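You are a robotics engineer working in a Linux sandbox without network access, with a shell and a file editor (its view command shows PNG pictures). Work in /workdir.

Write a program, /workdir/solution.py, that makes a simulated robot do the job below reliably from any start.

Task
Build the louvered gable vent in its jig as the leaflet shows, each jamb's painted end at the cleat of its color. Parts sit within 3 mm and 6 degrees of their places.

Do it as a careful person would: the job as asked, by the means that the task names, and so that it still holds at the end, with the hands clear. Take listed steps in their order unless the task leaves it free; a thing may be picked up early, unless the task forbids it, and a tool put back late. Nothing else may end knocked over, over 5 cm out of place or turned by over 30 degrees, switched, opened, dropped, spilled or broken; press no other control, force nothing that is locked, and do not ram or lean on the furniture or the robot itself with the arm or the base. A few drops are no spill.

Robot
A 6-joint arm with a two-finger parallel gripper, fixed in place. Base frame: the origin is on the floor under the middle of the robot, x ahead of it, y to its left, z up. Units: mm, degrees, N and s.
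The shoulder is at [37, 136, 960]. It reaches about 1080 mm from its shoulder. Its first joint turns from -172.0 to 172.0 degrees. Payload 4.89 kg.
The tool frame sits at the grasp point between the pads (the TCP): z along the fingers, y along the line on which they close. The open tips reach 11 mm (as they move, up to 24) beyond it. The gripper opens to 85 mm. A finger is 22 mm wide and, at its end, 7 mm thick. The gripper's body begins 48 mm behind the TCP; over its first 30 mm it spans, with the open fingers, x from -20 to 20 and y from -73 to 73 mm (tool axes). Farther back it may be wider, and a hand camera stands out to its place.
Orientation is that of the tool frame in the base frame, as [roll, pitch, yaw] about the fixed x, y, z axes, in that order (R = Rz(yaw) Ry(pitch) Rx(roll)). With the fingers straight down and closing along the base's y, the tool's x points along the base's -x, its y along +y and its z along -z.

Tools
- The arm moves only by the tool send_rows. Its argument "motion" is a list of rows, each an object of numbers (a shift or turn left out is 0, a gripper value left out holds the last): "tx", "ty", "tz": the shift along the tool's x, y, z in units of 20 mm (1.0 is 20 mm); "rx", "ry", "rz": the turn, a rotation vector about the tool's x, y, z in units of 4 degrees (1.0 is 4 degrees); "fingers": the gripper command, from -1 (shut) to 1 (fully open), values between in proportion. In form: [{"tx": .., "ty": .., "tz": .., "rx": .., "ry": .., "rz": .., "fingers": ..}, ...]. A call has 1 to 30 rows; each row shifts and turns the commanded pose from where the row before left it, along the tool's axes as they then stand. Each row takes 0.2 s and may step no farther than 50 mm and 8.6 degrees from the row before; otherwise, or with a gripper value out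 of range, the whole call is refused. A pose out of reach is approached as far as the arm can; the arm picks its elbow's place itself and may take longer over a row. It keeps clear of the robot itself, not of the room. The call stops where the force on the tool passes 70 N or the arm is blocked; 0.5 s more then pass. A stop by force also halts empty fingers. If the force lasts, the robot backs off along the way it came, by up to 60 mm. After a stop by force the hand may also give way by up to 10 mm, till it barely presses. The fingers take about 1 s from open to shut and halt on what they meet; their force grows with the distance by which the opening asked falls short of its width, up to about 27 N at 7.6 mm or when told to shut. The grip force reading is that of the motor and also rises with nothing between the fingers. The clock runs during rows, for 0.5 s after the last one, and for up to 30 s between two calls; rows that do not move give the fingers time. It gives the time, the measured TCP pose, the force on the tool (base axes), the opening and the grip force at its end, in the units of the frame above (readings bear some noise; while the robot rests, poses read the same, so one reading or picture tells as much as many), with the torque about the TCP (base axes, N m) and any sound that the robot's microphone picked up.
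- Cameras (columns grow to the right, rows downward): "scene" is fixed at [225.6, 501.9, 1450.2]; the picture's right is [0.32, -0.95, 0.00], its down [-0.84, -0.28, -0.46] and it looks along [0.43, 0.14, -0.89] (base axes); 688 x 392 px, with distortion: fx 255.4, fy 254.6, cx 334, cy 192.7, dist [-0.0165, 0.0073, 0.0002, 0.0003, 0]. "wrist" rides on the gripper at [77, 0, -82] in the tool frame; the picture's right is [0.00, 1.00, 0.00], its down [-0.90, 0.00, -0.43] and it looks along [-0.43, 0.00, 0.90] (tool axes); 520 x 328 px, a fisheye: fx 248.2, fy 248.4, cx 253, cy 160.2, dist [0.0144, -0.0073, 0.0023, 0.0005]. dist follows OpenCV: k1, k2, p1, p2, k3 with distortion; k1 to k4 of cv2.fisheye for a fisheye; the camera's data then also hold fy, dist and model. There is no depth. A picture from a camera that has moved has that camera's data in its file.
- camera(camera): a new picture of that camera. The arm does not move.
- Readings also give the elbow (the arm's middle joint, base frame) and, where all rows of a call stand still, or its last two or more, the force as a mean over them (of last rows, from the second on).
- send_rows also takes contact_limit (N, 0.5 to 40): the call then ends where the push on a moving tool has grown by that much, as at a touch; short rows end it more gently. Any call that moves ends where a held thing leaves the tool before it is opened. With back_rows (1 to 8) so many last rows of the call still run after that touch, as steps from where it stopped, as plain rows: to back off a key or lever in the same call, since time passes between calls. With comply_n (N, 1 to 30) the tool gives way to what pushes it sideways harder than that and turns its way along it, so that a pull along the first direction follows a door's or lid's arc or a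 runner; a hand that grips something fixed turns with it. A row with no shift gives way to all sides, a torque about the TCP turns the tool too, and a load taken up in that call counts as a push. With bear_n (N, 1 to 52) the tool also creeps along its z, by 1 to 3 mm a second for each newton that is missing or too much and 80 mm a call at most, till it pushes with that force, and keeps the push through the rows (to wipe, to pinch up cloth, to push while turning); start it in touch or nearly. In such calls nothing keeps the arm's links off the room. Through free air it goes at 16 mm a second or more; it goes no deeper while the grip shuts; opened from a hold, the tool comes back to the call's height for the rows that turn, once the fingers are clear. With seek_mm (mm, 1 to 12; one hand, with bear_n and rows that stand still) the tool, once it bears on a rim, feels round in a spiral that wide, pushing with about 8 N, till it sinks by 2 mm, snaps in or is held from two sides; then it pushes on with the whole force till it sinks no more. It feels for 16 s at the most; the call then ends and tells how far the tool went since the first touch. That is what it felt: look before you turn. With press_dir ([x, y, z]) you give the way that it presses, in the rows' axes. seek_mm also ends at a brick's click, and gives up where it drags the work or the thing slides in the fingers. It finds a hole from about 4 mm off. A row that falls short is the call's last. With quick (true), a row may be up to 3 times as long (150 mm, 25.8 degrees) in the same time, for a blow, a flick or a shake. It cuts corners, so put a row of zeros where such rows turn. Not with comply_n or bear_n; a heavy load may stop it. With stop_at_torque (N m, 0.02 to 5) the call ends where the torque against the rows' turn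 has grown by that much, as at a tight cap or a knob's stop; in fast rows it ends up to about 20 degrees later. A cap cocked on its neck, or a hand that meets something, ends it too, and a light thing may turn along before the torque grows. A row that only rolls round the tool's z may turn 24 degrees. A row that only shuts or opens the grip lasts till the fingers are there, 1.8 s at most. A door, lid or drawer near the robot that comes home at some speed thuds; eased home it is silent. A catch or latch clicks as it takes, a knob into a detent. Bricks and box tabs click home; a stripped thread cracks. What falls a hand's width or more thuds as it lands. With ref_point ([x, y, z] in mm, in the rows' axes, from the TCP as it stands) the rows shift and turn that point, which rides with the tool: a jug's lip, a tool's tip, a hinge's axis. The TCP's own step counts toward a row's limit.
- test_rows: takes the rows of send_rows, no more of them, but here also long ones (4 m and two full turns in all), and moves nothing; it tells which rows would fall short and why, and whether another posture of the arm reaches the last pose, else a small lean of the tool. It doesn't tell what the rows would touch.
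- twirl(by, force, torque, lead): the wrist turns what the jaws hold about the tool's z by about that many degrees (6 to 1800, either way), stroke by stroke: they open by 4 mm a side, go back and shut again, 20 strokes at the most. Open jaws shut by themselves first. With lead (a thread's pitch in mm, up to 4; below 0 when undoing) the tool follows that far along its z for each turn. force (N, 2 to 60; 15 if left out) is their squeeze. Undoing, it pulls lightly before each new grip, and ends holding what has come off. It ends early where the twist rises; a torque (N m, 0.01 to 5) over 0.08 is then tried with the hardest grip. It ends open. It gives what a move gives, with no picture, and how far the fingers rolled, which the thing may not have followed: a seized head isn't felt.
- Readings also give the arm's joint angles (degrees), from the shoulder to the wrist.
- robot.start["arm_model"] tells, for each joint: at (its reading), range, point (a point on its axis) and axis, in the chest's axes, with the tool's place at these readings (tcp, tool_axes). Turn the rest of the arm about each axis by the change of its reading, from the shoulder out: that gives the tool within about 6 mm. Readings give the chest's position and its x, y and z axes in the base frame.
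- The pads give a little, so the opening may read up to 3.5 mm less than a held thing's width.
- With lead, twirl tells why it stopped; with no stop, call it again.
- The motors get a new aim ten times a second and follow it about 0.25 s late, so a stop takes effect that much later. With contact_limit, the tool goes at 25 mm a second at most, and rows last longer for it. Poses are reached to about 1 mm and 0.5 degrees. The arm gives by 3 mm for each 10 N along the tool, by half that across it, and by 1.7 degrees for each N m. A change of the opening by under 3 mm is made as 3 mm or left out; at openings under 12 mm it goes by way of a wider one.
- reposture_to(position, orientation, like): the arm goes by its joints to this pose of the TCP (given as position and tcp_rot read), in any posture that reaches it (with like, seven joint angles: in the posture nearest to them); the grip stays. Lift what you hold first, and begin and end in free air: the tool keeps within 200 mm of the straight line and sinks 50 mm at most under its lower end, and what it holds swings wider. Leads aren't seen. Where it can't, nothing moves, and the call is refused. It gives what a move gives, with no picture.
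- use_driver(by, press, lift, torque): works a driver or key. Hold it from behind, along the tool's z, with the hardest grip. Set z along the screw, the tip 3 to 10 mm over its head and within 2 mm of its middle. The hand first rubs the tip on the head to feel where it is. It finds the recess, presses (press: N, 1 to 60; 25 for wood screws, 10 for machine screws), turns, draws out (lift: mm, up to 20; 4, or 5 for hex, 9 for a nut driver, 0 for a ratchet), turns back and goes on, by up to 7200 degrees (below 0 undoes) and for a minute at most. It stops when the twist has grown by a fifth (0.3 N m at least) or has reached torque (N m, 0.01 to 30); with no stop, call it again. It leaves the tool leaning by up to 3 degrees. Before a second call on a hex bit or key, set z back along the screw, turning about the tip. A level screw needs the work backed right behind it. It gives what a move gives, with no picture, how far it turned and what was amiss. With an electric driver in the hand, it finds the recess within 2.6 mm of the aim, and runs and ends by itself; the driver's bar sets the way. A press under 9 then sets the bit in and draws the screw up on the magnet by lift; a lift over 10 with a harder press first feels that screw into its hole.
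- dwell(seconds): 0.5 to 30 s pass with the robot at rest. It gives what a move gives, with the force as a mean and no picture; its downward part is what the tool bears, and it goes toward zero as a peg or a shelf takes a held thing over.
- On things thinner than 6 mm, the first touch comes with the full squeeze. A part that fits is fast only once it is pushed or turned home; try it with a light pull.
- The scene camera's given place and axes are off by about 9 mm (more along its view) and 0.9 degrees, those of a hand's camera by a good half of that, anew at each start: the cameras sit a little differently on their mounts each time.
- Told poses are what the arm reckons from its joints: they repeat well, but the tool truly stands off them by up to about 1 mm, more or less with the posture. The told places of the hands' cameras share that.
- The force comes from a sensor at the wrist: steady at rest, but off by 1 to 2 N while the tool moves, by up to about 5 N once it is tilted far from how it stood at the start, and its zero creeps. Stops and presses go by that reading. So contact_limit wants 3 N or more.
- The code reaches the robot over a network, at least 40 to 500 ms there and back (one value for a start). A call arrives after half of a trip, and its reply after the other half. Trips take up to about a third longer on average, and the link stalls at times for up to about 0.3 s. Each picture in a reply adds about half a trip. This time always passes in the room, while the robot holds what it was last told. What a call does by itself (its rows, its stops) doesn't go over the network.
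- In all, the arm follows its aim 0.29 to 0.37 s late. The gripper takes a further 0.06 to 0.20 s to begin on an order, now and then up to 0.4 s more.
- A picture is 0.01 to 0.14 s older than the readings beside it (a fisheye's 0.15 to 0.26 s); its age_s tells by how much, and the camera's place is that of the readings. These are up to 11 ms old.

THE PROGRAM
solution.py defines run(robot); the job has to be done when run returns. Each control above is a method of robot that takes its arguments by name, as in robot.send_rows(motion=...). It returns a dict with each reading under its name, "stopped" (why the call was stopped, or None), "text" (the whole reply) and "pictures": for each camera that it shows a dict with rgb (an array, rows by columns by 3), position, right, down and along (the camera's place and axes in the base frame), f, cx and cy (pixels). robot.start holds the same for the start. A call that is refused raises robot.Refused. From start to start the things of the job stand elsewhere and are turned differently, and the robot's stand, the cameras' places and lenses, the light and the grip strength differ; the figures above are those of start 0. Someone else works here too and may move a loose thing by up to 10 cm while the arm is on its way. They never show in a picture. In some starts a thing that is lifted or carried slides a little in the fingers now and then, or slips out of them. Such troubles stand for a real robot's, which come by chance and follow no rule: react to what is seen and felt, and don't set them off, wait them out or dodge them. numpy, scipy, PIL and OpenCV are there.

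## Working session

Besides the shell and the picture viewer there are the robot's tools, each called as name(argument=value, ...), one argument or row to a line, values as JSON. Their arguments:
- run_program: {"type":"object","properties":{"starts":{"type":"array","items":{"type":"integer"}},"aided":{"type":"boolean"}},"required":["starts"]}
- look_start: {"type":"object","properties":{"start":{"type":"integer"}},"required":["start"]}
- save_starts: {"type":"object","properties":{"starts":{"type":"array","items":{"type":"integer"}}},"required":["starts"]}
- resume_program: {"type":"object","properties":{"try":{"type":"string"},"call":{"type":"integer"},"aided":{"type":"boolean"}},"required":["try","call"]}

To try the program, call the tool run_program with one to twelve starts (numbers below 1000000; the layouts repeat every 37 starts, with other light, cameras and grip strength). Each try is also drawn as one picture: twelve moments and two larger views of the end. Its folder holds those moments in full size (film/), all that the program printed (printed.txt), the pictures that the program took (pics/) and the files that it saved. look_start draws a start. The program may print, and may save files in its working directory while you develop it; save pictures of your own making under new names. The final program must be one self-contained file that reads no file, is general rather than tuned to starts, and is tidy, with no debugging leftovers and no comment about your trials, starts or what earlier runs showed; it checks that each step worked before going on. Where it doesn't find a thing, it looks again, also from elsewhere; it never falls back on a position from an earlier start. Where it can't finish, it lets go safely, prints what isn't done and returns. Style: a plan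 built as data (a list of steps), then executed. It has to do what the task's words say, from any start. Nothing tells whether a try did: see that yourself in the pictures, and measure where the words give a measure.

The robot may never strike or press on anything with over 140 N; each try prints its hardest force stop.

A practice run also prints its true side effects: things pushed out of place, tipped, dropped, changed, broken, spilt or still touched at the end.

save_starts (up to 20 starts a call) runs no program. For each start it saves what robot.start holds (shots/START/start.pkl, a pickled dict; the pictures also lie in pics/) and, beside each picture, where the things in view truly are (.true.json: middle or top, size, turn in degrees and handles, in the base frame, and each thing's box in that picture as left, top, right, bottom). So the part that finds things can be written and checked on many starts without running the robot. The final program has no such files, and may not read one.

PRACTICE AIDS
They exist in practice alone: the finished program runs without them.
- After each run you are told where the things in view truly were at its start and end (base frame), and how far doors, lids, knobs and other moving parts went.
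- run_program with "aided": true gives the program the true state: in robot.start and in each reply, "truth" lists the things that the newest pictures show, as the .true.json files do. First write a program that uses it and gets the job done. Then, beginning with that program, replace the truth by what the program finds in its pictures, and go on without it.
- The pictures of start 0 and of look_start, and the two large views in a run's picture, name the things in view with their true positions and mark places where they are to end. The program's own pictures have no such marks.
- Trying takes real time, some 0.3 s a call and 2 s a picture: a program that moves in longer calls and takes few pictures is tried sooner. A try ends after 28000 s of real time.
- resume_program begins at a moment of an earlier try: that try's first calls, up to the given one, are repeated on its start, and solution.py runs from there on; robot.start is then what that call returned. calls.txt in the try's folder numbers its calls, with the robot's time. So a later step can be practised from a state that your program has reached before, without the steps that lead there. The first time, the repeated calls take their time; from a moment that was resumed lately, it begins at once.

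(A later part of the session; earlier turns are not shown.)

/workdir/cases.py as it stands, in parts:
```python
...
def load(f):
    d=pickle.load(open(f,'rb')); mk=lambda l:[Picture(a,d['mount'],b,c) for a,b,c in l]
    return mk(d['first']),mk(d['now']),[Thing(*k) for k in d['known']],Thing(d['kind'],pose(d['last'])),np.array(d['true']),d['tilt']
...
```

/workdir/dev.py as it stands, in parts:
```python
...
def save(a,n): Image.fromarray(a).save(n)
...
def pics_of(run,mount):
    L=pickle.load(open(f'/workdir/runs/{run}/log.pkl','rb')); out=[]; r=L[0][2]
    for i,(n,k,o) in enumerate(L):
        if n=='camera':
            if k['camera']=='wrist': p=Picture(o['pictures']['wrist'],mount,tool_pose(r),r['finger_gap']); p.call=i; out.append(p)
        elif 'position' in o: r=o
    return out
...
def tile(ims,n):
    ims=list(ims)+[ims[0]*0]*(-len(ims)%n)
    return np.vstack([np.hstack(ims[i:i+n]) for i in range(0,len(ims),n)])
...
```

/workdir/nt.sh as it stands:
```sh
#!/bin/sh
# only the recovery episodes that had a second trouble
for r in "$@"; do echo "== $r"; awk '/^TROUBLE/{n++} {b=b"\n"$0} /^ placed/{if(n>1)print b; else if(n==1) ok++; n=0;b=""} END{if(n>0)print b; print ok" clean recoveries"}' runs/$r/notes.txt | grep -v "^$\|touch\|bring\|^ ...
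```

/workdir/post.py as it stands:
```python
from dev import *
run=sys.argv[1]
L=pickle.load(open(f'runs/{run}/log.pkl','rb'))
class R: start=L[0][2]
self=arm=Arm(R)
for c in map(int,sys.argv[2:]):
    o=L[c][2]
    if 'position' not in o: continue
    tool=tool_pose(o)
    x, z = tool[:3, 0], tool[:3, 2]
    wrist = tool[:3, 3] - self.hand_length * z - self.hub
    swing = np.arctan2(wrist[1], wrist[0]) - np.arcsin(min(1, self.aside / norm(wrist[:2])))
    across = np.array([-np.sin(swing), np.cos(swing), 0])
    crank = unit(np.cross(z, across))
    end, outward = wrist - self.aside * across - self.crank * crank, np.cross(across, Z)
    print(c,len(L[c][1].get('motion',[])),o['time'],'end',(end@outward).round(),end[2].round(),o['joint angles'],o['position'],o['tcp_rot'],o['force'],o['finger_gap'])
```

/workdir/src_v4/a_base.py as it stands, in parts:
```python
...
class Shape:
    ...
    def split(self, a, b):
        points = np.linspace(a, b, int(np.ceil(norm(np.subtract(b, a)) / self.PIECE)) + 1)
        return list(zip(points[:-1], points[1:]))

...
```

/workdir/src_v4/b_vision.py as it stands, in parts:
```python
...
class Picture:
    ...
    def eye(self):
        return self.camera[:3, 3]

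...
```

run_program(
  starts=[4,9,13,17,20,33],
  aided=true,
)

```text
start 4: the program ran to its end; ended at 1797 s after 759 calls; force stops 1, the hardest at 70 N; side effects: none; picture: runs/032_start4/film.png
truly, at the start (base frame, mm): red tipped jamb middle [357.0, 672.0, 773.0], turned 148.0 degrees; blue tipped jamb middle [551.0, 413.0, 773.0], turned -40.0 degrees; louver slat middle [668.0, 224.0, 772.0], turned -27.0 degrees; louver slat middle [689.0, 265.0, 772.0], turned -27.0 degrees; louver slat middle [710.0, 306.0, 772.0], turned -27.0 degrees; louver slat middle [731.0, 347.0, 772.0], turned -27.0 degrees; thick frame rail middle [752.0, 388.0, 771.0], turned -27.0 degrees; thick frame rail middle [872.0, 516.0, 765.0], turned 160.0 degrees; face frame middle [215.0, 783.0, 747.0], turned -40.0 degrees; slat stand middle [721.0, 327.0, 751.0], turned -27.0 degrees
truly, at the end (base frame, mm): red tipped jamb middle [391.0, 612.0, 785.0], turned -39.0 degrees; blue tipped jamb middle [548.0, 484.0, 785.0], turned -39.0 degrees; louver slat middle [436.0, 505.0, 781.0], turned -39.0 degrees; louver slat middle [458.0, 534.0, 781.0], turned 141.0 degrees; louver slat middle [481.0, 561.0, 781.0], turned 141.0 degrees; louver slat middle [504.0, 589.0, 781.0], turned -39.0 degrees; thick frame rail middle [412.0, 477.0, 783.0], turned -39.0 degrees; thick frame rail middle [528.0, 620.0, 783.0], turned -39.0 degrees; face frame middle [470.0, 548.0, 815.0], turned -39.0 degrees; slat stand middle [721.0, 326.0, 751.0], turned -27.0 degrees
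red tipped jamb: the arm stopped in row 1: the held thing left the tool; the commanded pose is now the measured one
blue tipped jamb: the arm stopped in row 1: the held thing left the tool; the commanded pose is now the measured one
blue tipped jamb: a blue jamb is not to be seen
rail at the bare ends: the arm stopped in row 1: the held thing left the tool; the commanded pose is now the measured one
first slat: the arm stopped in row 1: the held thing left the tool; the commanded pose is now the measured one
second slat: the arm stopped in row 1: the held thing left the tool; the commanded pose is now the measured one
second slat: the arm stopped in row 3: the force on the tool passed its limit at 70 N (the readings are from after the stop); the commanded pose is now the measured one
third slat: the arm stopped in row 1: the held thing left the tool; the commanded pose is now the measured one
fourth slat: the arm stopped in row 1: the held thing left the tool; the commanded pose is now the measured one
face frame: the arm stopped in row 1: the held thing left the tool; the commanded pose is now the measured one
The vent is built.

start 9: the program ran to its end; ended at 1819 s after 715 calls; force stops 0; side effects: none; picture: runs/032_start9/film.png
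truly, at the start (base frame, mm): red tipped jamb middle [430.0, 487.0, 773.0], turned 124.0 degrees; blue tipped jamb middle [711.0, 311.0, 773.0], turned 123.0 degrees; louver slat middle [731.0, 88.0, 772.0], turned -55.0 degrees; louver slat middle [769.0, 114.0, 772.0], turned -55.0 degrees; louver slat middle [807.0, 141.0, 772.0], turned -55.0 degrees; louver slat middle [844.0, 167.0, 772.0], turned -55.0 degrees; thick frame rail middle [882.0, 194.0, 771.0], turned -55.0 degrees; thick frame rail middle [919.0, 220.0, 771.0], turned -55.0 degrees; face frame middle [359.0, 666.0, 747.0], turned -49.0 degrees
truly, at the end (base frame, mm): red tipped jamb middle [520.0, 489.0, 785.0], turned -50.0 degrees; blue tipped jamb middle [651.0, 334.0, 785.0], turned -50.0 degrees; louver slat middle [543.0, 377.0, 781.0], turned 130.0 degrees; louver slat middle [571.0, 400.0, 781.0], turned -50.0 degrees; louver slat middle [598.0, 423.0, 781.0], turned -50.0 degrees; louver slat middle [691.0, 300.0, 813.0], turned -50.0 degrees; thick frame rail middle [515.0, 353.0, 783.0], turned -50.0 degrees; thick frame rail middle [656.0, 472.0, 783.0], turned -50.0 degrees; face frame middle [359.0, 666.0, 747.0], turned -49.0 degrees; slat stand middle [840.0, 132.0, 751.0], turned -53.0 degrees; red test cap middle [908.0, -171.0, 752.0], turned -140.0 degrees
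red tipped jamb: the arm stopped in row 1: the held thing left the tool; the commanded pose is now the measured one
blue tipped jamb: the arm stopped in row 1: the held thing left the tool; the commanded pose is now the measured one
rail at the painted ends: the arm stopped in row 1: the held thing left the tool; the commanded pose is now the measured one
rail at the bare ends: the arm stopped in row 1: the held thing left the tool; the commanded pose is now the measured one
rail at the bare ends: the arm stopped in row 7: the held thing left the tool; the commanded pose is now the measured one
first slat: the arm stopped in row 1: the held thing left the tool; the commanded pose is now the measured one
third slat: the arm stopped in row 7: the held thing left the tool; the commanded pose is now the measured one
fourth slat: the arm stopped in row 1: the held thing left the tool; the commanded pose is now the measured one
fourth slat: the slat is no longer where it was
fourth slat: the fingers did not close on the slat
fourth slat: the fingers did not close on the slat
fourth slat: the arm fell short of its aim
fourth slat: the slat is no longer where it was
Stopped: given up after 6 attempts.
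Not done: fourth slat, face frame.

start 13: the program ran to its end; ended at 708 s after 249 calls; force stops 0; side effects: none; picture: runs/032_start13/film.png
truly, at the start (base frame, mm): red tipped jamb middle [326.0, 668.0, 773.0], turned -42.0 degrees; blue tipped jamb middle [519.0, 382.0, 773.0], turned 151.0 degrees; louver slat middle [574.0, 212.0, 772.0], turned -48.0 degrees; louver slat middle [608.0, 243.0, 772.0], turned -48.0 degrees; louver slat middle [643.0, 274.0, 772.0], turned -48.0 degrees; louver slat middle [677.0, 305.0, 772.0], turned -48.0 degrees; thick frame rail middle [711.0, 335.0, 771.0], turned -48.0 degrees; thick frame rail middle [745.0, 366.0, 771.0], turned -48.0 degrees; face frame middle [193.0, 761.0, 747.0], turned 58.0 degrees; red test cap middle [849.0, 7.0, 752.0], turned -130.0 degrees; slat stand middle [660.0, 289.0, 751.0], turned -48.0 degrees; red supply tail middle [929.0, 18.0, 748.0], turned -130.0 degrees; bonnet nut middle [932.0, -51.0, 748.0], turned -40.0 degrees
truly, at the end (base frame, mm): red tipped jamb middle [368.0, 418.0, 777.0], turned -16.0 degrees; blue tipped jamb middle [519.0, 382.0, 773.0], turned 151.0 degrees; louver slat middle [574.0, 212.0, 772.0], turned -48.0 degrees; louver slat middle [608.0, 243.0, 772.0], turned -48.0 degrees; louver slat middle [643.0, 274.0, 772.0], turned -48.0 degrees; louver slat middle [677.0, 305.0, 772.0], turned -48.0 degrees; thick frame rail middle [711.0, 335.0, 771.0], turned -48.0 degrees; thick frame rail middle [745.0, 366.0, 771.0], turned -48.0 degrees; face frame middle [193.0, 761.0, 747.0], turned 58.0 degrees; slat stand middle [660.0, 289.0, 751.0], turned -48.0 degrees
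red tipped jamb: the arm stopped in row 1: the held thing left the tool; the commanded pose is now the measured one
red tipped jamb: the fingers did not close on the red jamb
red tipped jamb: the red jamb cannot be reached
red tipped jamb: the red jamb cannot be reached
red tipped jamb: the red jamb cannot be reached
red tipped jamb: the fingers did not close on the red jamb
Stopped: given up after 6 attempts.
Not done: red tipped jamb, blue tipped jamb, rail at the painted ends, rail at the bare ends, first slat, second slat, third slat, fourth slat, face frame.

start 17: the program ran to its end; ended at 858 s after 332 calls; force stops 0; side effects: none; picture: runs/032_start17/film.png
truly, at the start (base frame, mm): red tipped jamb middle [483.0, 537.0, 773.0], turned -47.0 degrees; blue tipped jamb middle [732.0, 305.0, 773.0], turned -43.0 degrees; louver slat middle [672.0, 68.0, 772.0], turned -65.0 degrees; louver slat middle [713.0, 88.0, 772.0], turned -65.0 degrees; louver slat middle [755.0, 107.0, 772.0], turned -65.0 degrees; louver slat middle [797.0, 126.0, 772.0], turned -65.0 degrees; thick frame rail middle [839.0, 146.0, 771.0], turned -65.0 degrees; thick frame rail middle [880.0, 165.0, 771.0], turned -65.0 degrees; face frame middle [356.0, 654.0, 747.0], turned -146.0 degrees
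truly, at the end (base frame, mm): red tipped jamb middle [501.0, 464.0, 785.0], turned -50.0 degrees; blue tipped jamb middle [482.0, 293.0, 777.0], turned 141.0 degrees; louver slat middle [672.0, 68.0, 772.0], turned -65.0 degrees; louver slat middle [713.0, 88.0, 772.0], turned -65.0 degrees; louver slat middle [755.0, 107.0, 772.0], turned -65.0 degrees; louver slat middle [797.0, 126.0, 772.0], turned -65.0 degrees; thick frame rail middle [839.0, 146.0, 771.0], turned -65.0 degrees; thick frame rail middle [880.0, 165.0, 771.0], turned -65.0 degrees; face frame middle [356.0, 654.0, 747.0], turned -146.0 degrees; slat stand middle [776.0, 117.0, 751.0], turned -65.0 degrees; leaflet middle [797.0, 639.0, 873.0], turned -59.0 degrees
red tipped jamb: the arm stopped in row 1: the held thing left the tool; the commanded pose is now the measured one
blue tipped jamb: the arm stopped in row 1: the held thing left the tool; the commanded pose is now the measured one
blue tipped jamb: the fingers did not close on the blue jamb
blue tipped jamb: the fingers did not close on the blue jamb
blue tipped jamb: the fingers did not close on the blue jamb
blue tipped jamb: the fingers did not close on the blue jamb
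blue tipped jamb: the arm fell short of its aim
Stopped: given up after 6 attempts.
Not done: blue tipped jamb, rail at the painted ends, rail at the bare ends, first slat, second slat, third slat, fourth slat, face frame.

start 20: the program ran to its end; ended at 2564 s after 1004 calls; force stops 0; side effects: none; picture: runs/032_start20/film.png
truly, at the start (base frame, mm): red tipped jamb middle [378.0, 784.0, 773.0], turned -35.0 degrees; blue tipped jamb middle [527.0, 496.0, 773.0], turned 138.0 degrees; louver slat middle [624.0, 353.0, 772.0], turned -62.0 degrees; louver slat middle [665.0, 374.0, 772.0], turned -62.0 degrees; louver slat middle [705.0, 396.0, 772.0], turned -62.0 degrees; louver slat middle [746.0, 417.0, 772.0], turned -62.0 degrees; thick frame rail middle [605.0, 778.0, 765.0], turned -32.0 degrees; thick frame rail middle [838.0, 593.0, 765.0], turned 150.0 degrees; face frame middle [203.0, 869.0, 747.0], turned -42.0 degrees
truly, at the end (base frame, mm): red tipped jamb middle [382.0, 716.0, 785.0], turned -40.0 degrees; blue tipped jamb middle [538.0, 587.0, 785.0], turned -40.0 degrees; louver slat middle [425.0, 610.0, 781.0], turned -40.0 degrees; louver slat middle [448.0, 637.0, 781.0], turned 140.0 degrees; louver slat middle [471.0, 665.0, 781.0], turned -40.0 degrees; louver slat middle [495.0, 692.0, 781.0], turned 140.0 degrees; thick frame rail middle [401.0, 581.0, 783.0], turned -40.0 degrees; thick frame rail middle [519.0, 722.0, 783.0], turned -40.0 degrees; face frame middle [461.0, 651.0, 815.0], turned 140.0 degrees; slat stand middle [723.0, 391.0, 751.0], turned -65.0 degrees
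red tipped jamb: the arm stopped in row 1: the held thing left the tool; the commanded pose is now the measured one
blue tipped jamb: the arm stopped in row 1: the held thing left the tool; the commanded pose is now the measured one
blue tipped jamb: the blue jamb is no longer where it was
rail at the bare ends: the arm stopped in row 1: the held thing left the tool; the commanded pose is now the measured one
rail at the bare ends: the rail could not be gripped where it lay
rail at the bare ends: the rail could not be gripped where it lay
first slat: the arm stopped in row 1: the held thing left the tool; the commanded pose is now the measured one
second slat: the arm stopped in row 1: the held thing left the tool; the commanded pose is now the measured one
second slat: the slat found nothing to rest on
second slat: the slat found nothing to rest on
third slat: the arm stopped in row 1: the held thing left the tool; the commanded pose is now the measured one
fourth slat: the arm stopped in row 1: the held thing left the tool; the commanded pose is now the measured one
fourth slat: the fingers met something on their way to the slat
fourth slat: the fingers did not close on the slat
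fourth slat: the slat is no longer where it was
fourth slat: the fingers did not close on the slat
face frame: the arm stopped in row 1: the held thing left the tool; the commanded pose is now the measured one
The vent is built.

start 33: the program ran to its end; ended at 801 s after 283 calls; force stops 0; side effects: none; picture: runs/032_start33/film.png
truly, at the start (base frame, mm): red tipped jamb middle [497.0, 719.0, 773.0], turned -44.0 degrees; blue tipped jamb middle [769.0, 575.0, 773.0], turned -30.0 degrees; louver slat middle [812.0, 336.0, 772.0], turned -43.0 degrees; louver slat middle [844.0, 369.0, 772.0], turned -43.0 degrees; louver slat middle [875.0, 403.0, 772.0], turned -43.0 degrees; louver slat middle [907.0, 436.0, 772.0], turned -43.0 degrees; thick frame rail middle [637.0, 387.0, 765.0], turned 148.0 degrees; thick frame rail middle [970.0, 503.0, 771.0], turned -43.0 degrees; face frame middle [340.0, 798.0, 747.0], turned 57.0 degrees
truly, at the end (base frame, mm): red tipped jamb middle [524.0, 675.0, 785.0], turned -40.0 degrees; blue tipped jamb middle [512.0, 484.0, 766.0], turned 155.0 degrees; louver slat middle [812.0, 336.0, 772.0], turned -43.0 degrees; louver slat middle [844.0, 369.0, 772.0], turned -43.0 degrees; louver slat middle [875.0, 403.0, 772.0], turned -43.0 degrees; louver slat middle [907.0, 436.0, 772.0], turned -43.0 degrees; thick frame rail middle [632.0, 380.0, 765.0], turned 153.0 degrees; thick frame rail middle [970.0, 503.0, 771.0], turned -43.0 degrees; face frame middle [340.0, 798.0, 747.0], turned 57.0 degrees
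blue tipped jamb: the arm stopped in row 1: the held thing left the tool; the commanded pose is now the measured one
blue tipped jamb: the blue jamb is no longer where it was
blue tipped jamb: the blue jamb is no longer where it was
blue tipped jamb: the blue jamb is no longer where it was
blue tipped jamb: the blue jamb does not go down
blue tipped jamb: the blue jamb does not go down
Stopped: given up after 6 attempts.
Not done: blue tipped jamb, rail at the painted ends, rail at the bare ends, first slat, second slat, third slat, fourth slat, face frame.
```

```bash
cd /workdir; N=24 ./nt.sh 032_start13 032_start17 032_start33 | grep -v "^   found"
```

```text
== 032_start13
pick red jamb 13.2 0.74 #27
   lifted 0.75 0.71 18.2
DROP red jamb (372.8 534.9 853.8) 29.3
survey () ((red jamb at (431.7 519.4 766.6) head 47 pitch 0 roll 89 TRUE (1.10 -4.71 4.65) tilt 90)) #64
pick red jamb 23.5 0.98 #66
   laid 0.77 (0.97 40.0) (1.36 -0.40 -0.33) TRUE (-1.50 -4.44 4.98) tilt 90 #76
pick red jamb 162.3 (-28.0 0.00 5.00) 0.87 #78
TROUBLE the fingers did not close on the red jamb #81 28.7
survey () ((red jamb at (369.5 422.1 777.3) head -40 pitch -0 roll 90 TRUE (0.07 -5.31 3.92) tilt 90) (slat at (679.2 306.0 771.5) head 132 pitch 0 roll -8 TRUE (0.74 2.27 0.78) tilt 0)) #11
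pick red jamb 23.5 0.96 #112
   laid 1.28 (0.95 45.1) (0.16 -0.28 0.49) TRUE (1.11 -4.54 4.28) tilt 90 #121
TROUBLE the red jamb cannot be reached #121 68.3
survey () ((red jamb at (369.8 420.3 776.7) head -40 pitch -0 roll 90 TRUE (-0.03 -4.71 4.35) tilt 90)) #149
pick red jamb 23.5 0.89 #151
   laid 0.55 (0.94 45.1) (0.96 -0.28 0.07) TRUE (1.10 -4.55 4.04) tilt 90 #160
TROUBLE the red jamb cannot be reached #160 68.3
survey () ((red jamb at (370.9 419.9 777.2) head -40 pitch -0 roll 89 TRUE (-0.37 -5.32 3.99) tilt 90)) #188
pick red jamb 23.5 0.93 #190
   laid 0.84 (0.96 45.1) (-0.38 -0.29 -0.20) TRUE (1.00 -4.54 4.20) tilt 90 #199
== 032_start17
pick blue jamb 13.2 0.92 #102
   lifted 0.70 -0.08 17.9
DROP blue jamb (623.6 369.4 853.1) 25.5
survey () ((blue jamb at (568.1 391.1 767.1) head 38 pitch 0 roll -90 TRUE (-0.08 5.12 5.00) tilt 90)) #140
pick blue jamb 23.5 0.98 #143
   laid 2.15 (0.91 45.0) (-1.11 0.19 -0.18) TRUE (1.38 4.24 5.16) tilt 90 #153
pick blue jamb 121.2 (32.0 0.00 0.00) 0.84 #155
TROUBLE the fingers did not close on the blue jamb #158 29.9
survey () ((blue jamb at (486.3 294.7 776.1) head 130 pitch -0 roll -90 TRUE (0.67 4.13 5.00) tilt 90)) #187
pick blue jamb 23.5 0.92 #190
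   laid 4.12 (0.92 45.1) (0.81 0.19 0.81) TRUE (1.56 4.23 5.05) tilt 90 #200
pick blue jamb 122.7 (24.0 0.00 -9.00) 0.90 #203
TROUBLE the fingers did not close on the blue jamb #206 27.6
survey () ((blue jamb at (484.1 295.3 776.8) head 130 pitch 0 roll -90 TRUE (0.08 4.85 5.20) tilt 90)) #234
pick blue jamb 23.5 0.90 #237
   laid 1.30 (0.90 45.1) (0.90 0.16 -0.06) TRUE (0.79 4.26 5.18) tilt 90 #247
pick blue jamb 134.7 (24.0 0.00 -9.00) 0.92 #250
TROUBLE the fingers did not close on the blue jamb #253 27.1
survey () ((blue jamb at (483.9 295.6 776.7) head 129 pitch -0 roll -90 TRUE (-0.30 4.74 5.26) tilt 90)) #281
pick blue jamb 23.5 0.88 #284
== 032_start33
pick blue jamb 13.2 0.95 #52
   lifted 0.80 -0.00 18.1
DROP blue jamb (616.7 552.1 853.3) -18.8
survey () ((blue jamb at (595.2 611.9 766.8) head 50 pitch 0 roll -89 TRUE (0.29 4.86 4.40) tilt 90)) #89
pick blue jamb 23.5 1.00 #92
   laid 16.9 (0.48 39.5) (-0.21 0.03 0.30) TRUE (0.21 5.10 -4.78) tilt 90 #102
pick blue jamb 85.2 (24.0 0.00 0.00) 0.53 #104
TROUBLE the blue jamb is no longer where it was #104 44.3
survey () ((blue jamb at (542.9 510.6 776.9) head 139 pitch -0 roll -90 TRUE (-0.11 4.84 4.69) tilt 90)) #133
pick blue jamb 23.5 0.98 #136
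   laid 11.3 (0.28 38.4) (-4.37 -0.08 1.03) TRUE (6.68 -1.79 -3.37) tilt 67 #146
pick blue jamb 85.2 (24.0 0.00 0.00) 0.29 #148
TROUBLE the blue jamb is no longer where it was #148 44.3
survey () ((blue jamb at (540.3 510.1 782.3) head 138 pitch -3 roll -66 TRUE (0.54 4.78 2.77) tilt 67)) #177
pick blue jamb 23.5 0.95 #180
   laid 11.9 (0.40 44.0) (-1.53 -0.07 -2.32) TRUE (3.86 -1.80 1.14) tilt 66 #190
pick blue jamb 85.2 (24.0 0.00 0.00) 0.37 #192
TROUBLE the blue jamb is no longer where it was #192 44.3
survey () ((blue jamb at (539.4 509.3 783.0) head 137 pitch -3 roll -65 TRUE (0.51 5.63 2.57) tilt 66)) #221
pick blue jamb 23.5 0.98 #224
```

```bash
cd /workdir && N=70 ./nt.sh 032_start4 032_start9 032_start20 | grep -v "^   found\|enter\|lean "| cut -c1-150
```

```text
== 032_start4
pick blue jamb 13.2 0.93 #114
   lifted 0.80 0.07 18.0
 settle -0.36 (0.20 -0.50 1.30)
DROP blue jamb (530.9 543.5 819.9) -0.00
survey (blue jamb) () #156
TROUBLE a blue jamb is not to be seen #156 85.2
survey () ((blue jamb at (511.1 517.5 786.1) head 50 pitch -0 roll -0 TRUE (0.34 0.39 -0.06) tilt 0)) #184
pick blue jamb 13.2 0.90 #187
   lifted 0.78 0.04 18.0
 settle -0.22 (0.10 -0.20 1.00)
 placed (0.94 58.6) (101.0 0.25 28.0) TRUE (-0.18 0.29 0.16) tilt 0 #209
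pick slat 9.40 0.77 #406
   lifted 1.00 -2.24 8.00
DROP slat (709.5 254.3 896.7) -23.9
survey () ((slat at (671.0 215.4 766.0) head 153 pitch 0 roll -90 TRUE (1.13 0.04 -0.11) tilt 90)) #443
pick slat 27.6 0.95 #445
   laid 0.15 (0.93 43.4) (0.68 0.37 -0.95) TRUE (-0.35 -0.27 -0.55) tilt 90 #455
pick slat 45.4 (-8.00 0.00 0.00) 0.82 #457
   lifted 1.00 0.09 8.00
 settle -1.91 (-1.20 0.80 -1.00)
TROUBLE the arm stopped in row 3: the force on the tool passed its limit at 70 N (the readings are from after the stop) #489 0.00
survey () ((slat at (458.4 534.7 780.6) head -39 pitch 0 roll -36 TRUE (0.26 0.32 0.67) tilt 144)) #517
 placed (0.61 45.3) (-0.96 -19.0 28.5) TRUE (1.61 -0.19 0.32) tilt 144 #524
== 032_start9
pick rail 9.40 0.79 #255
   lifted 1.00 0.96 14.8
survey () ((slat at (802.3 138.0 771.8) head 126 pitch 0 roll -8 TRUE (0.18 0.18 0.21) tilt 7)) #291
pick rail 9.40 0.71 #294
TROUBLE the arm stopped in row 7: the held thing left the tool #299 0.00
survey () () #328
pick rail 9.40 0.80 #331
   lifted 0.93 -1.17 14.8
 settle 6.67 (0.00 0.70 0.00)
 placed (0.89 37.0) (-0.68 92.5 31.0) TRUE (0.79 -0.12 0.25) tilt 0 #365
pick slat 9.40 0.89 #551
   lifted 0.85 -0.10 8.10
DROP slat (705.2 313.0 919.6) 26.9
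survey () ((slat at (767.8 169.0 759.4) head 36 pitch -0 roll 86 TRUE (34.5 -11.6 44.1) tilt 0)) #589
pick slat 27.6 0.52 #592
TROUBLE the slat is no longer where it was #592 84.8
survey () ((slat at (760.9 166.3 751.9) head 36 pitch -1 roll 102 TRUE (41.6 9.06 45.9) tilt 0)) #621
pick slat 43.6 (-8.00 0.00 0.00) 0.57 #624
TROUBLE the fingers did not close on the slat #628 24.7
survey () ((slat at (776.1 159.7 758.7) head 37 pitch -0 roll 88 TRUE (34.6 -9.50 45.1) tilt 0)) #657
pick slat 27.6 0.60 #660
TROUBLE the fingers did not close on the slat #663 24.4
chest position: [0.0, -0.3, 960.0]
chest axes: [[1.0, 0.0, 0.0], [0.0, 1.0, 0.0], [0.0, 0.0, 1.0]]
TROUBLE the arm fell short of its aim #679 85.3
survey () ((slat at (783.5 149.2 743.9) head 38 pitch 0 roll 88 TRUE (34.0 5.41 48.5) tilt 0)) #707
pick slat 46.8 0.41 #710
TROUBLE the slat is no longer where it was #710 85.3
== 032_start20
pick blue jamb 13.2 0.91 #96
   lifted 0.74 0.63 17.9
DROP blue jamb (507.7 526.2 923.8) 0.00
survey () ((blue jamb at (541.4 557.4 763.0) head 128 pitch 7 roll 91 TRUE (-2.78 -4.63 5.44) tilt 92)) #133
pick blue jamb 23.5 0.89 #136
   laid 23.9 (0.42 129.0) (-0.11 -0.03 1.10) TRUE (-12.6 -33.0 53.2) tilt 90 #147
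pick blue jamb 85.2 (-24.0 0.00 0.00) 0.38 #149
TROUBLE the blue jamb is no longer where it was #149 44.5
survey () ((blue jamb at (355.2 514.9 749.1) head -42 pitch -1 roll 89 TRUE (1.07 -5.14 4.31) tilt 90)) #177
pick blue jamb 23.5 0.91 #179
   laid 0.91 (0.88 127.4) (0.25 0.08 0.01) TRUE (0.53 -5.13 5.28) tilt 90 #188
pick blue jamb 85.2 (-24.0 0.00 0.00) 0.90 #190
   lifted 0.42 1.55 17.9
 settle 2.22 (0.30 0.60 -0.20)
 placed (0.95 59.6) (101.0 0.28 28.0) TRUE (-0.15 -0.56 -0.24) tilt 0 #227
pick rail 33.4 (4.00 0.00 0.00) 0.88 #263
   lifted 0.94 -8.21 14.8
DROP rail (796.7 603.2 912.9) 0.00
survey () ((rail at (826.5 625.1 747.1) head 148 pitch 0 roll -88 TRUE (-1.56 0.18 1.50) tilt 90)) #300
   shove 8.98 0.69 (1.30 2.60 3.20) #305
TROUBLE the rail could not be gripped where it lay #305 0.00
survey () ((rail at (803.7 596.2 747.6) head 148 pitch 0 roll 89 TRUE (-1.42 -0.53 -1.72) tilt 90)) #334
   shove 0.11 -1.02 (0.00 1.50 -0.40) #338
TROUBLE the rail could not be gripped where it lay #338 0.00
survey () ((rail at (784.6 548.0 748.0) head 165 pitch 0 roll -90 TRUE (-1.59 0.96 0.63) tilt 90)) #367
pick rail 27.3 0.72 #369
   laid 1.43 (0.88 43.3) (0.04 0.38 -0.49) TRUE (1.27 -0.23 -0.15) tilt 90 #379
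pick rail 21.2 1.00 #381
   lifted 1.00 -0.22 14.8
 settle -3.56 (-0.40 0.90 -0.20)
 placed (0.87 36.9) (0.67 92.8 31.0) TRUE (0.79 0.51 0.14) tilt 0 #415
pick slat 9.40 0.88 #491
   lifted 0.93 -0.89 8.20
 settle -0.45 (-0.60 1.00 -0.40)
DROP slat (428.6 652.9 866.0) -26.7
survey () ((slat at (443.8 634.3 811.7) head 141 pitch 0 roll 90 TRUE (-1.11 0.33 0.54) tilt 90)) #532
pick slat 27.6 0.88 #534
   laid 0.43 (0.94 43.4) (1.40 -0.27 0.62) TRUE (0.95 0.15 0.18) tilt 90 #545
pick slat 21.2 0.90 #547
   lifted 0.94 0.19 8.20
 settle -8.60 (-0.20 -0.60 3.00)
TROUBLE the slat found nothing to rest on #555 8.20
 settle -8.81 (-1.40 0.40 2.90)
TROUBLE the slat found nothing to rest on #560 8.20
survey () ((slat at (394.2 571.4 811.9) head -38 pitch -0 roll 90 TRUE (0.85 0.06 -0.18) tilt 90)) #592
pick slat 27.6 0.95 #594
   laid 3.04 (0.96 43.4) (-0.88 -0.32 0.12) TRUE (1.19 0.19 -0.23) tilt 90 #604
pick slat 21.2 0.87 #606
   lifted 0.73 0.38 8.20
 settle -3.46 (0.30 0.60 0.80)
 placed (0.76 45.4) (-0.71 -19.0 28.6) TRUE (1.29 0.11 -0.06) tilt 144 #642
pick slat 9.40 0.88 #715
   lifted 0.92 7.12 8.20
DROP slat (559.4 580.6 919.9) -13.3
survey () ((slat at (670.7 420.4 750.5) head 25 pitch 1 roll 104 TRUE (32.7 11.7 48.1) tilt 0)) #753
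pick slat 46.8 0.56 #755
   met ((-0.08 -0.22 -3.31) (0.34 -0.02 -0.27)) (-0.30 1.00 1.40) (-0.11 -0.04 0.03)
TROUBLE the fingers met something on their way to the slat #758 64.0
survey () ((slat at (721.2 339.3 756.3) head 24 pitch -1 roll 93 TRUE (20.1 -7.35 -45.2) tilt 0)) #786
pick slat 27.6 0.59 #789
```

```bash
cd /workdir && export OMP_NUM_THREADS=1; python post.py 032_start4 483 484 485 486 487 488 489 492; python cases.py runs/032_* | grep "start9\|start4 156\|start20 7"; cat > t3.py <<'E'
from dev import *
P=pics_of('032_start33',np.eye(4)); ims=[p.data['rgb'] for p in P if p.call in (102,146)]
P=pics_of('032_start4',np.eye(4)); ims+=[p.data['rgb'] for p in P if p.call in (490,)]
P=pics_of('032_start9',np.eye(4)); now=[p for p in P if p.call<=589][-12:]; ims+=[now[i].data['rgb'] for i in (0,1,4)]
save(tile(ims,3),'v.png')
E
python t3.py
```

```text
483 10 1181.5 end 691.0 104.0 [55.5, 51.6, 0.0, 62.5, 88.8, 128.1, -84.8] [469.1, 568.3, 849.0] [152.3, -36.4, -21.6] [-1.5, 0.4, -1.7] 8.0
484 2 1182.9 end 691.0 104.0 [55.5, 51.6, 0.0, 62.5, 88.9, 128.1, -84.8] [469.1, 568.2, 848.8] [152.3, -36.4, -21.6] [-1.0, -0.1, -1.7] 12.8
485 8 1185.3 end 701.0 100.0 [55.4, 53.3, 0.0, 59.9, 88.0, 128.1, -84.9] [476.0, 575.9, 844.6] [152.3, -36.4, -21.6] [-1.3, 0.1, -1.6] 30.0
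486 5 1187.0 end 700.0 145.0 [55.4, 50.7, 0.0, 57.9, 83.4, 128.1, -84.9] [475.2, 576.0, 889.7] [152.3, -36.4, -21.6] [-1.5, 0.4, -2.2] 30.0
487 13 1190.3 end 597.0 158.0 [42.4, 36.3, 0.0, 81.9, 118.4, 90.1, -98.7] [485.8, 569.1, 876.3] [-179.8, -0.1, -39.0] [-0.1, 0.8, 0.2] 0.0
488 21 1194.9 end 563.0 109.0 [41.9, 36.0, 0.0, 90.8, 127.0, 90.1, -99.1] [465.2, 543.3, 827.6] [-179.8, -0.1, -39.0] [-0.6, -0.4, 0.0] 0.0
489 3 1196.0 end 561.0 109.0 [41.9, 35.7, 0.0, 91.3, 127.3, 90.0, -99.2] [463.3, 541.8, 827.5] [-179.7, 0.0, -38.9] [-0.4, -0.3, 1.4] 0.0
492 2 1197.5 end 561.0 109.0 [41.9, 35.7, 0.0, 91.4, 127.4, 90.0, -99.2] [463.3, 541.7, 827.4] [-179.7, 0.0, -38.9] [-0.1, -0.2, -0.4] 8.0
032_start20 753 louver slat [616.0, 585.0, 792.0] 90
032_start20 786 louver slat [616.0, 585.0, 792.0] 90
032_start4 156 blue tipped jamb [511.0, 518.0, 791.0] 0
032_start9 71 red tipped jamb [515.0, 496.0, 776.0] 73
032_start9 221 thick frame rail [757.0, 249.0, 777.0] 46
032_start9 291 louver slat [802.0, 138.0, 772.0] 7
032_start9 404 louver slat [550.0, 374.0, 817.0] 90
032_start9 589 louver slat [691.0, 300.0, 813.0] 30
032_start9 621 louver slat [691.0, 300.0, 813.0] 30
032_start9 657 louver slat [691.0, 300.0, 813.0] 30
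032_start9 707 louver slat [691.0, 300.0, 813.0] 30
```

View /workdir/v.png

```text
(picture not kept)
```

```bash
cd /workdir && export OMP_NUM_THREADS=1; cat > t3.py <<'E'
from dev import *
L=pickle.load(open('runs/032_start4/log.pkl','rb'))
for c in (488,489):
    n,k,o=L[c]; print(c,k.get('contact_limit'),[tuple(round(r[a]*20,2) for a in('tx','ty','tz')) for r in k['motion']][-4:],o['stopped']); print([l for l in o['text'].split('\n') if not l.startswith(('chest','joint','elbow','stopped'))])
# all slat pats of this run
for i,(n,k,o) in enumerate(L):
    if n=='send_rows' and k.get('contact_limit') in (5,15) and o['finger_gap']<1 and abs(k['motion'][0]['ty'])>.03: print(i,k['contact_limit'],len(k['motion']),o['position'],o['force'],(o['stopped'] or '')[:50])
E
python t3.py; grep -B8 "passed its limit" runs/032_start4/notes.txt | cut -c1-150; grep -l "passed its limit" runs/*/printed.txt
```

```text
488 5 [(0.02, 1.92, 2.79), (0.02, 1.92, 2.79), (0.02, 1.92, 2.79), (-0.0, 0.0, 0.0)] stopped in row 20: the force on the tool changed by as much as was asked; the commanded pose now lies on the row's line, as far along as the tool got
['time: 1194.9', 'position: [465.2, 543.3, 827.6]', 'tcp_rot: [-179.8, -0.1, -39.0]', 'force: [-0.6, -0.4, 0.0]', 'ft_torque: [0.05, -0.05, 0.01]', 'finger_gap: 0.0', 'finger_force: 27.9']
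489 5 [(0.02, 1.92, 2.79), (0.02, 1.92, 2.79), (0.0, 0.0, 0.0)] stopped in row 3: the force on the tool passed its limit at 70 N (the readings are from after the stop); the commanded pose is now the measured one
['time: 1196.0', 'position: [463.3, 541.8, 827.5]', 'tcp_rot: [-179.7, 0.0, -38.9]', 'force: [-0.4, -0.3, 1.4]', 'ft_torque: [0.07, -0.04, 0.01]', 'finger_gap: 0.0', 'finger_force: 0.1', 'stops so far: 1, the hardest at 70 N']
399 5 21 [443.3, 514.7, 827.5] [0.2, 0.4, 0.1] stopped in row 20: the force on the tool changed b
400 5 3 [442.9, 514.9, 827.5] [-0.5, -0.8, 1.2] stopped in row 3: the force on the tool changed by
488 5 21 [465.2, 543.3, 827.6] [-0.6, -0.4, 0.0] stopped in row 20: the force on the tool changed b
489 5 3 [463.3, 541.8, 827.5] [-0.4, -0.3, 1.4] stopped in row 3: the force on the tool passed its
520 5 21 [464.9, 541.4, 827.5] [-0.5, -0.7, 0.2] stopped in row 20: the force on the tool changed b
521 5 3 [464.4, 541.3, 827.4] [-0.8, -0.1, -0.9] stopped in row 3: the force on the tool changed by
609 5 21 [487.6, 571.7, 827.2] [0.1, 0.0, -0.2] stopped in row 21: the force on the tool changed b
610 5 3 [487.6, 571.4, 827.3] [-0.3, -0.1, -0.2] stopped in row 3: the force on the tool changed by
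675 5 21 [509.8, 598.8, 827.5] [0.2, 0.3, -1.5] stopped in row 20: the force on the tool changed b
676 5 3 [509.0, 598.1, 827.4] [-0.3, 0.0, -1.0] stopped in row 3: the force on the tool changed by
    touch 8.09 (-1.80 0.00 -0.50)
 settle -1.91 (-1.20 0.80 -1.00)
 check (0.91 17.0) ((0.14 -0.45 -0.01) (0.02 0.00 -0.02)) jig (0.21 0.06 -0.56) TRUE (2.01 0.51 -0.70) tilt 180 #471
   bring 2 0.59
  enter ((-0.19 0.26 -0.03) (-0.19 -0.90 -0.39)) (-2.03 -1.00 -1.29) (0.13 -0.26 0.12)
  enter ((-0.15 -0.60 -0.16) (-0.15 0.25 0.54)) (-1.69 -0.46 -2.00) (0.04 -0.27 0.04)
  enter ((0.53 -1.03 -0.26) (0.52 -0.18 0.44)) (-1.80 -0.81 -1.90) (0.12 -0.31 0.11)
    touch 8.83 (-0.60 -0.40 0.00)
TROUBLE the arm stopped in row 3: the force on the tool passed its limit at 70 N (the readings are from after the stop); the commanded pose is now the
runs/026_start4/printed.txt
runs/032_start4/printed.txt
```

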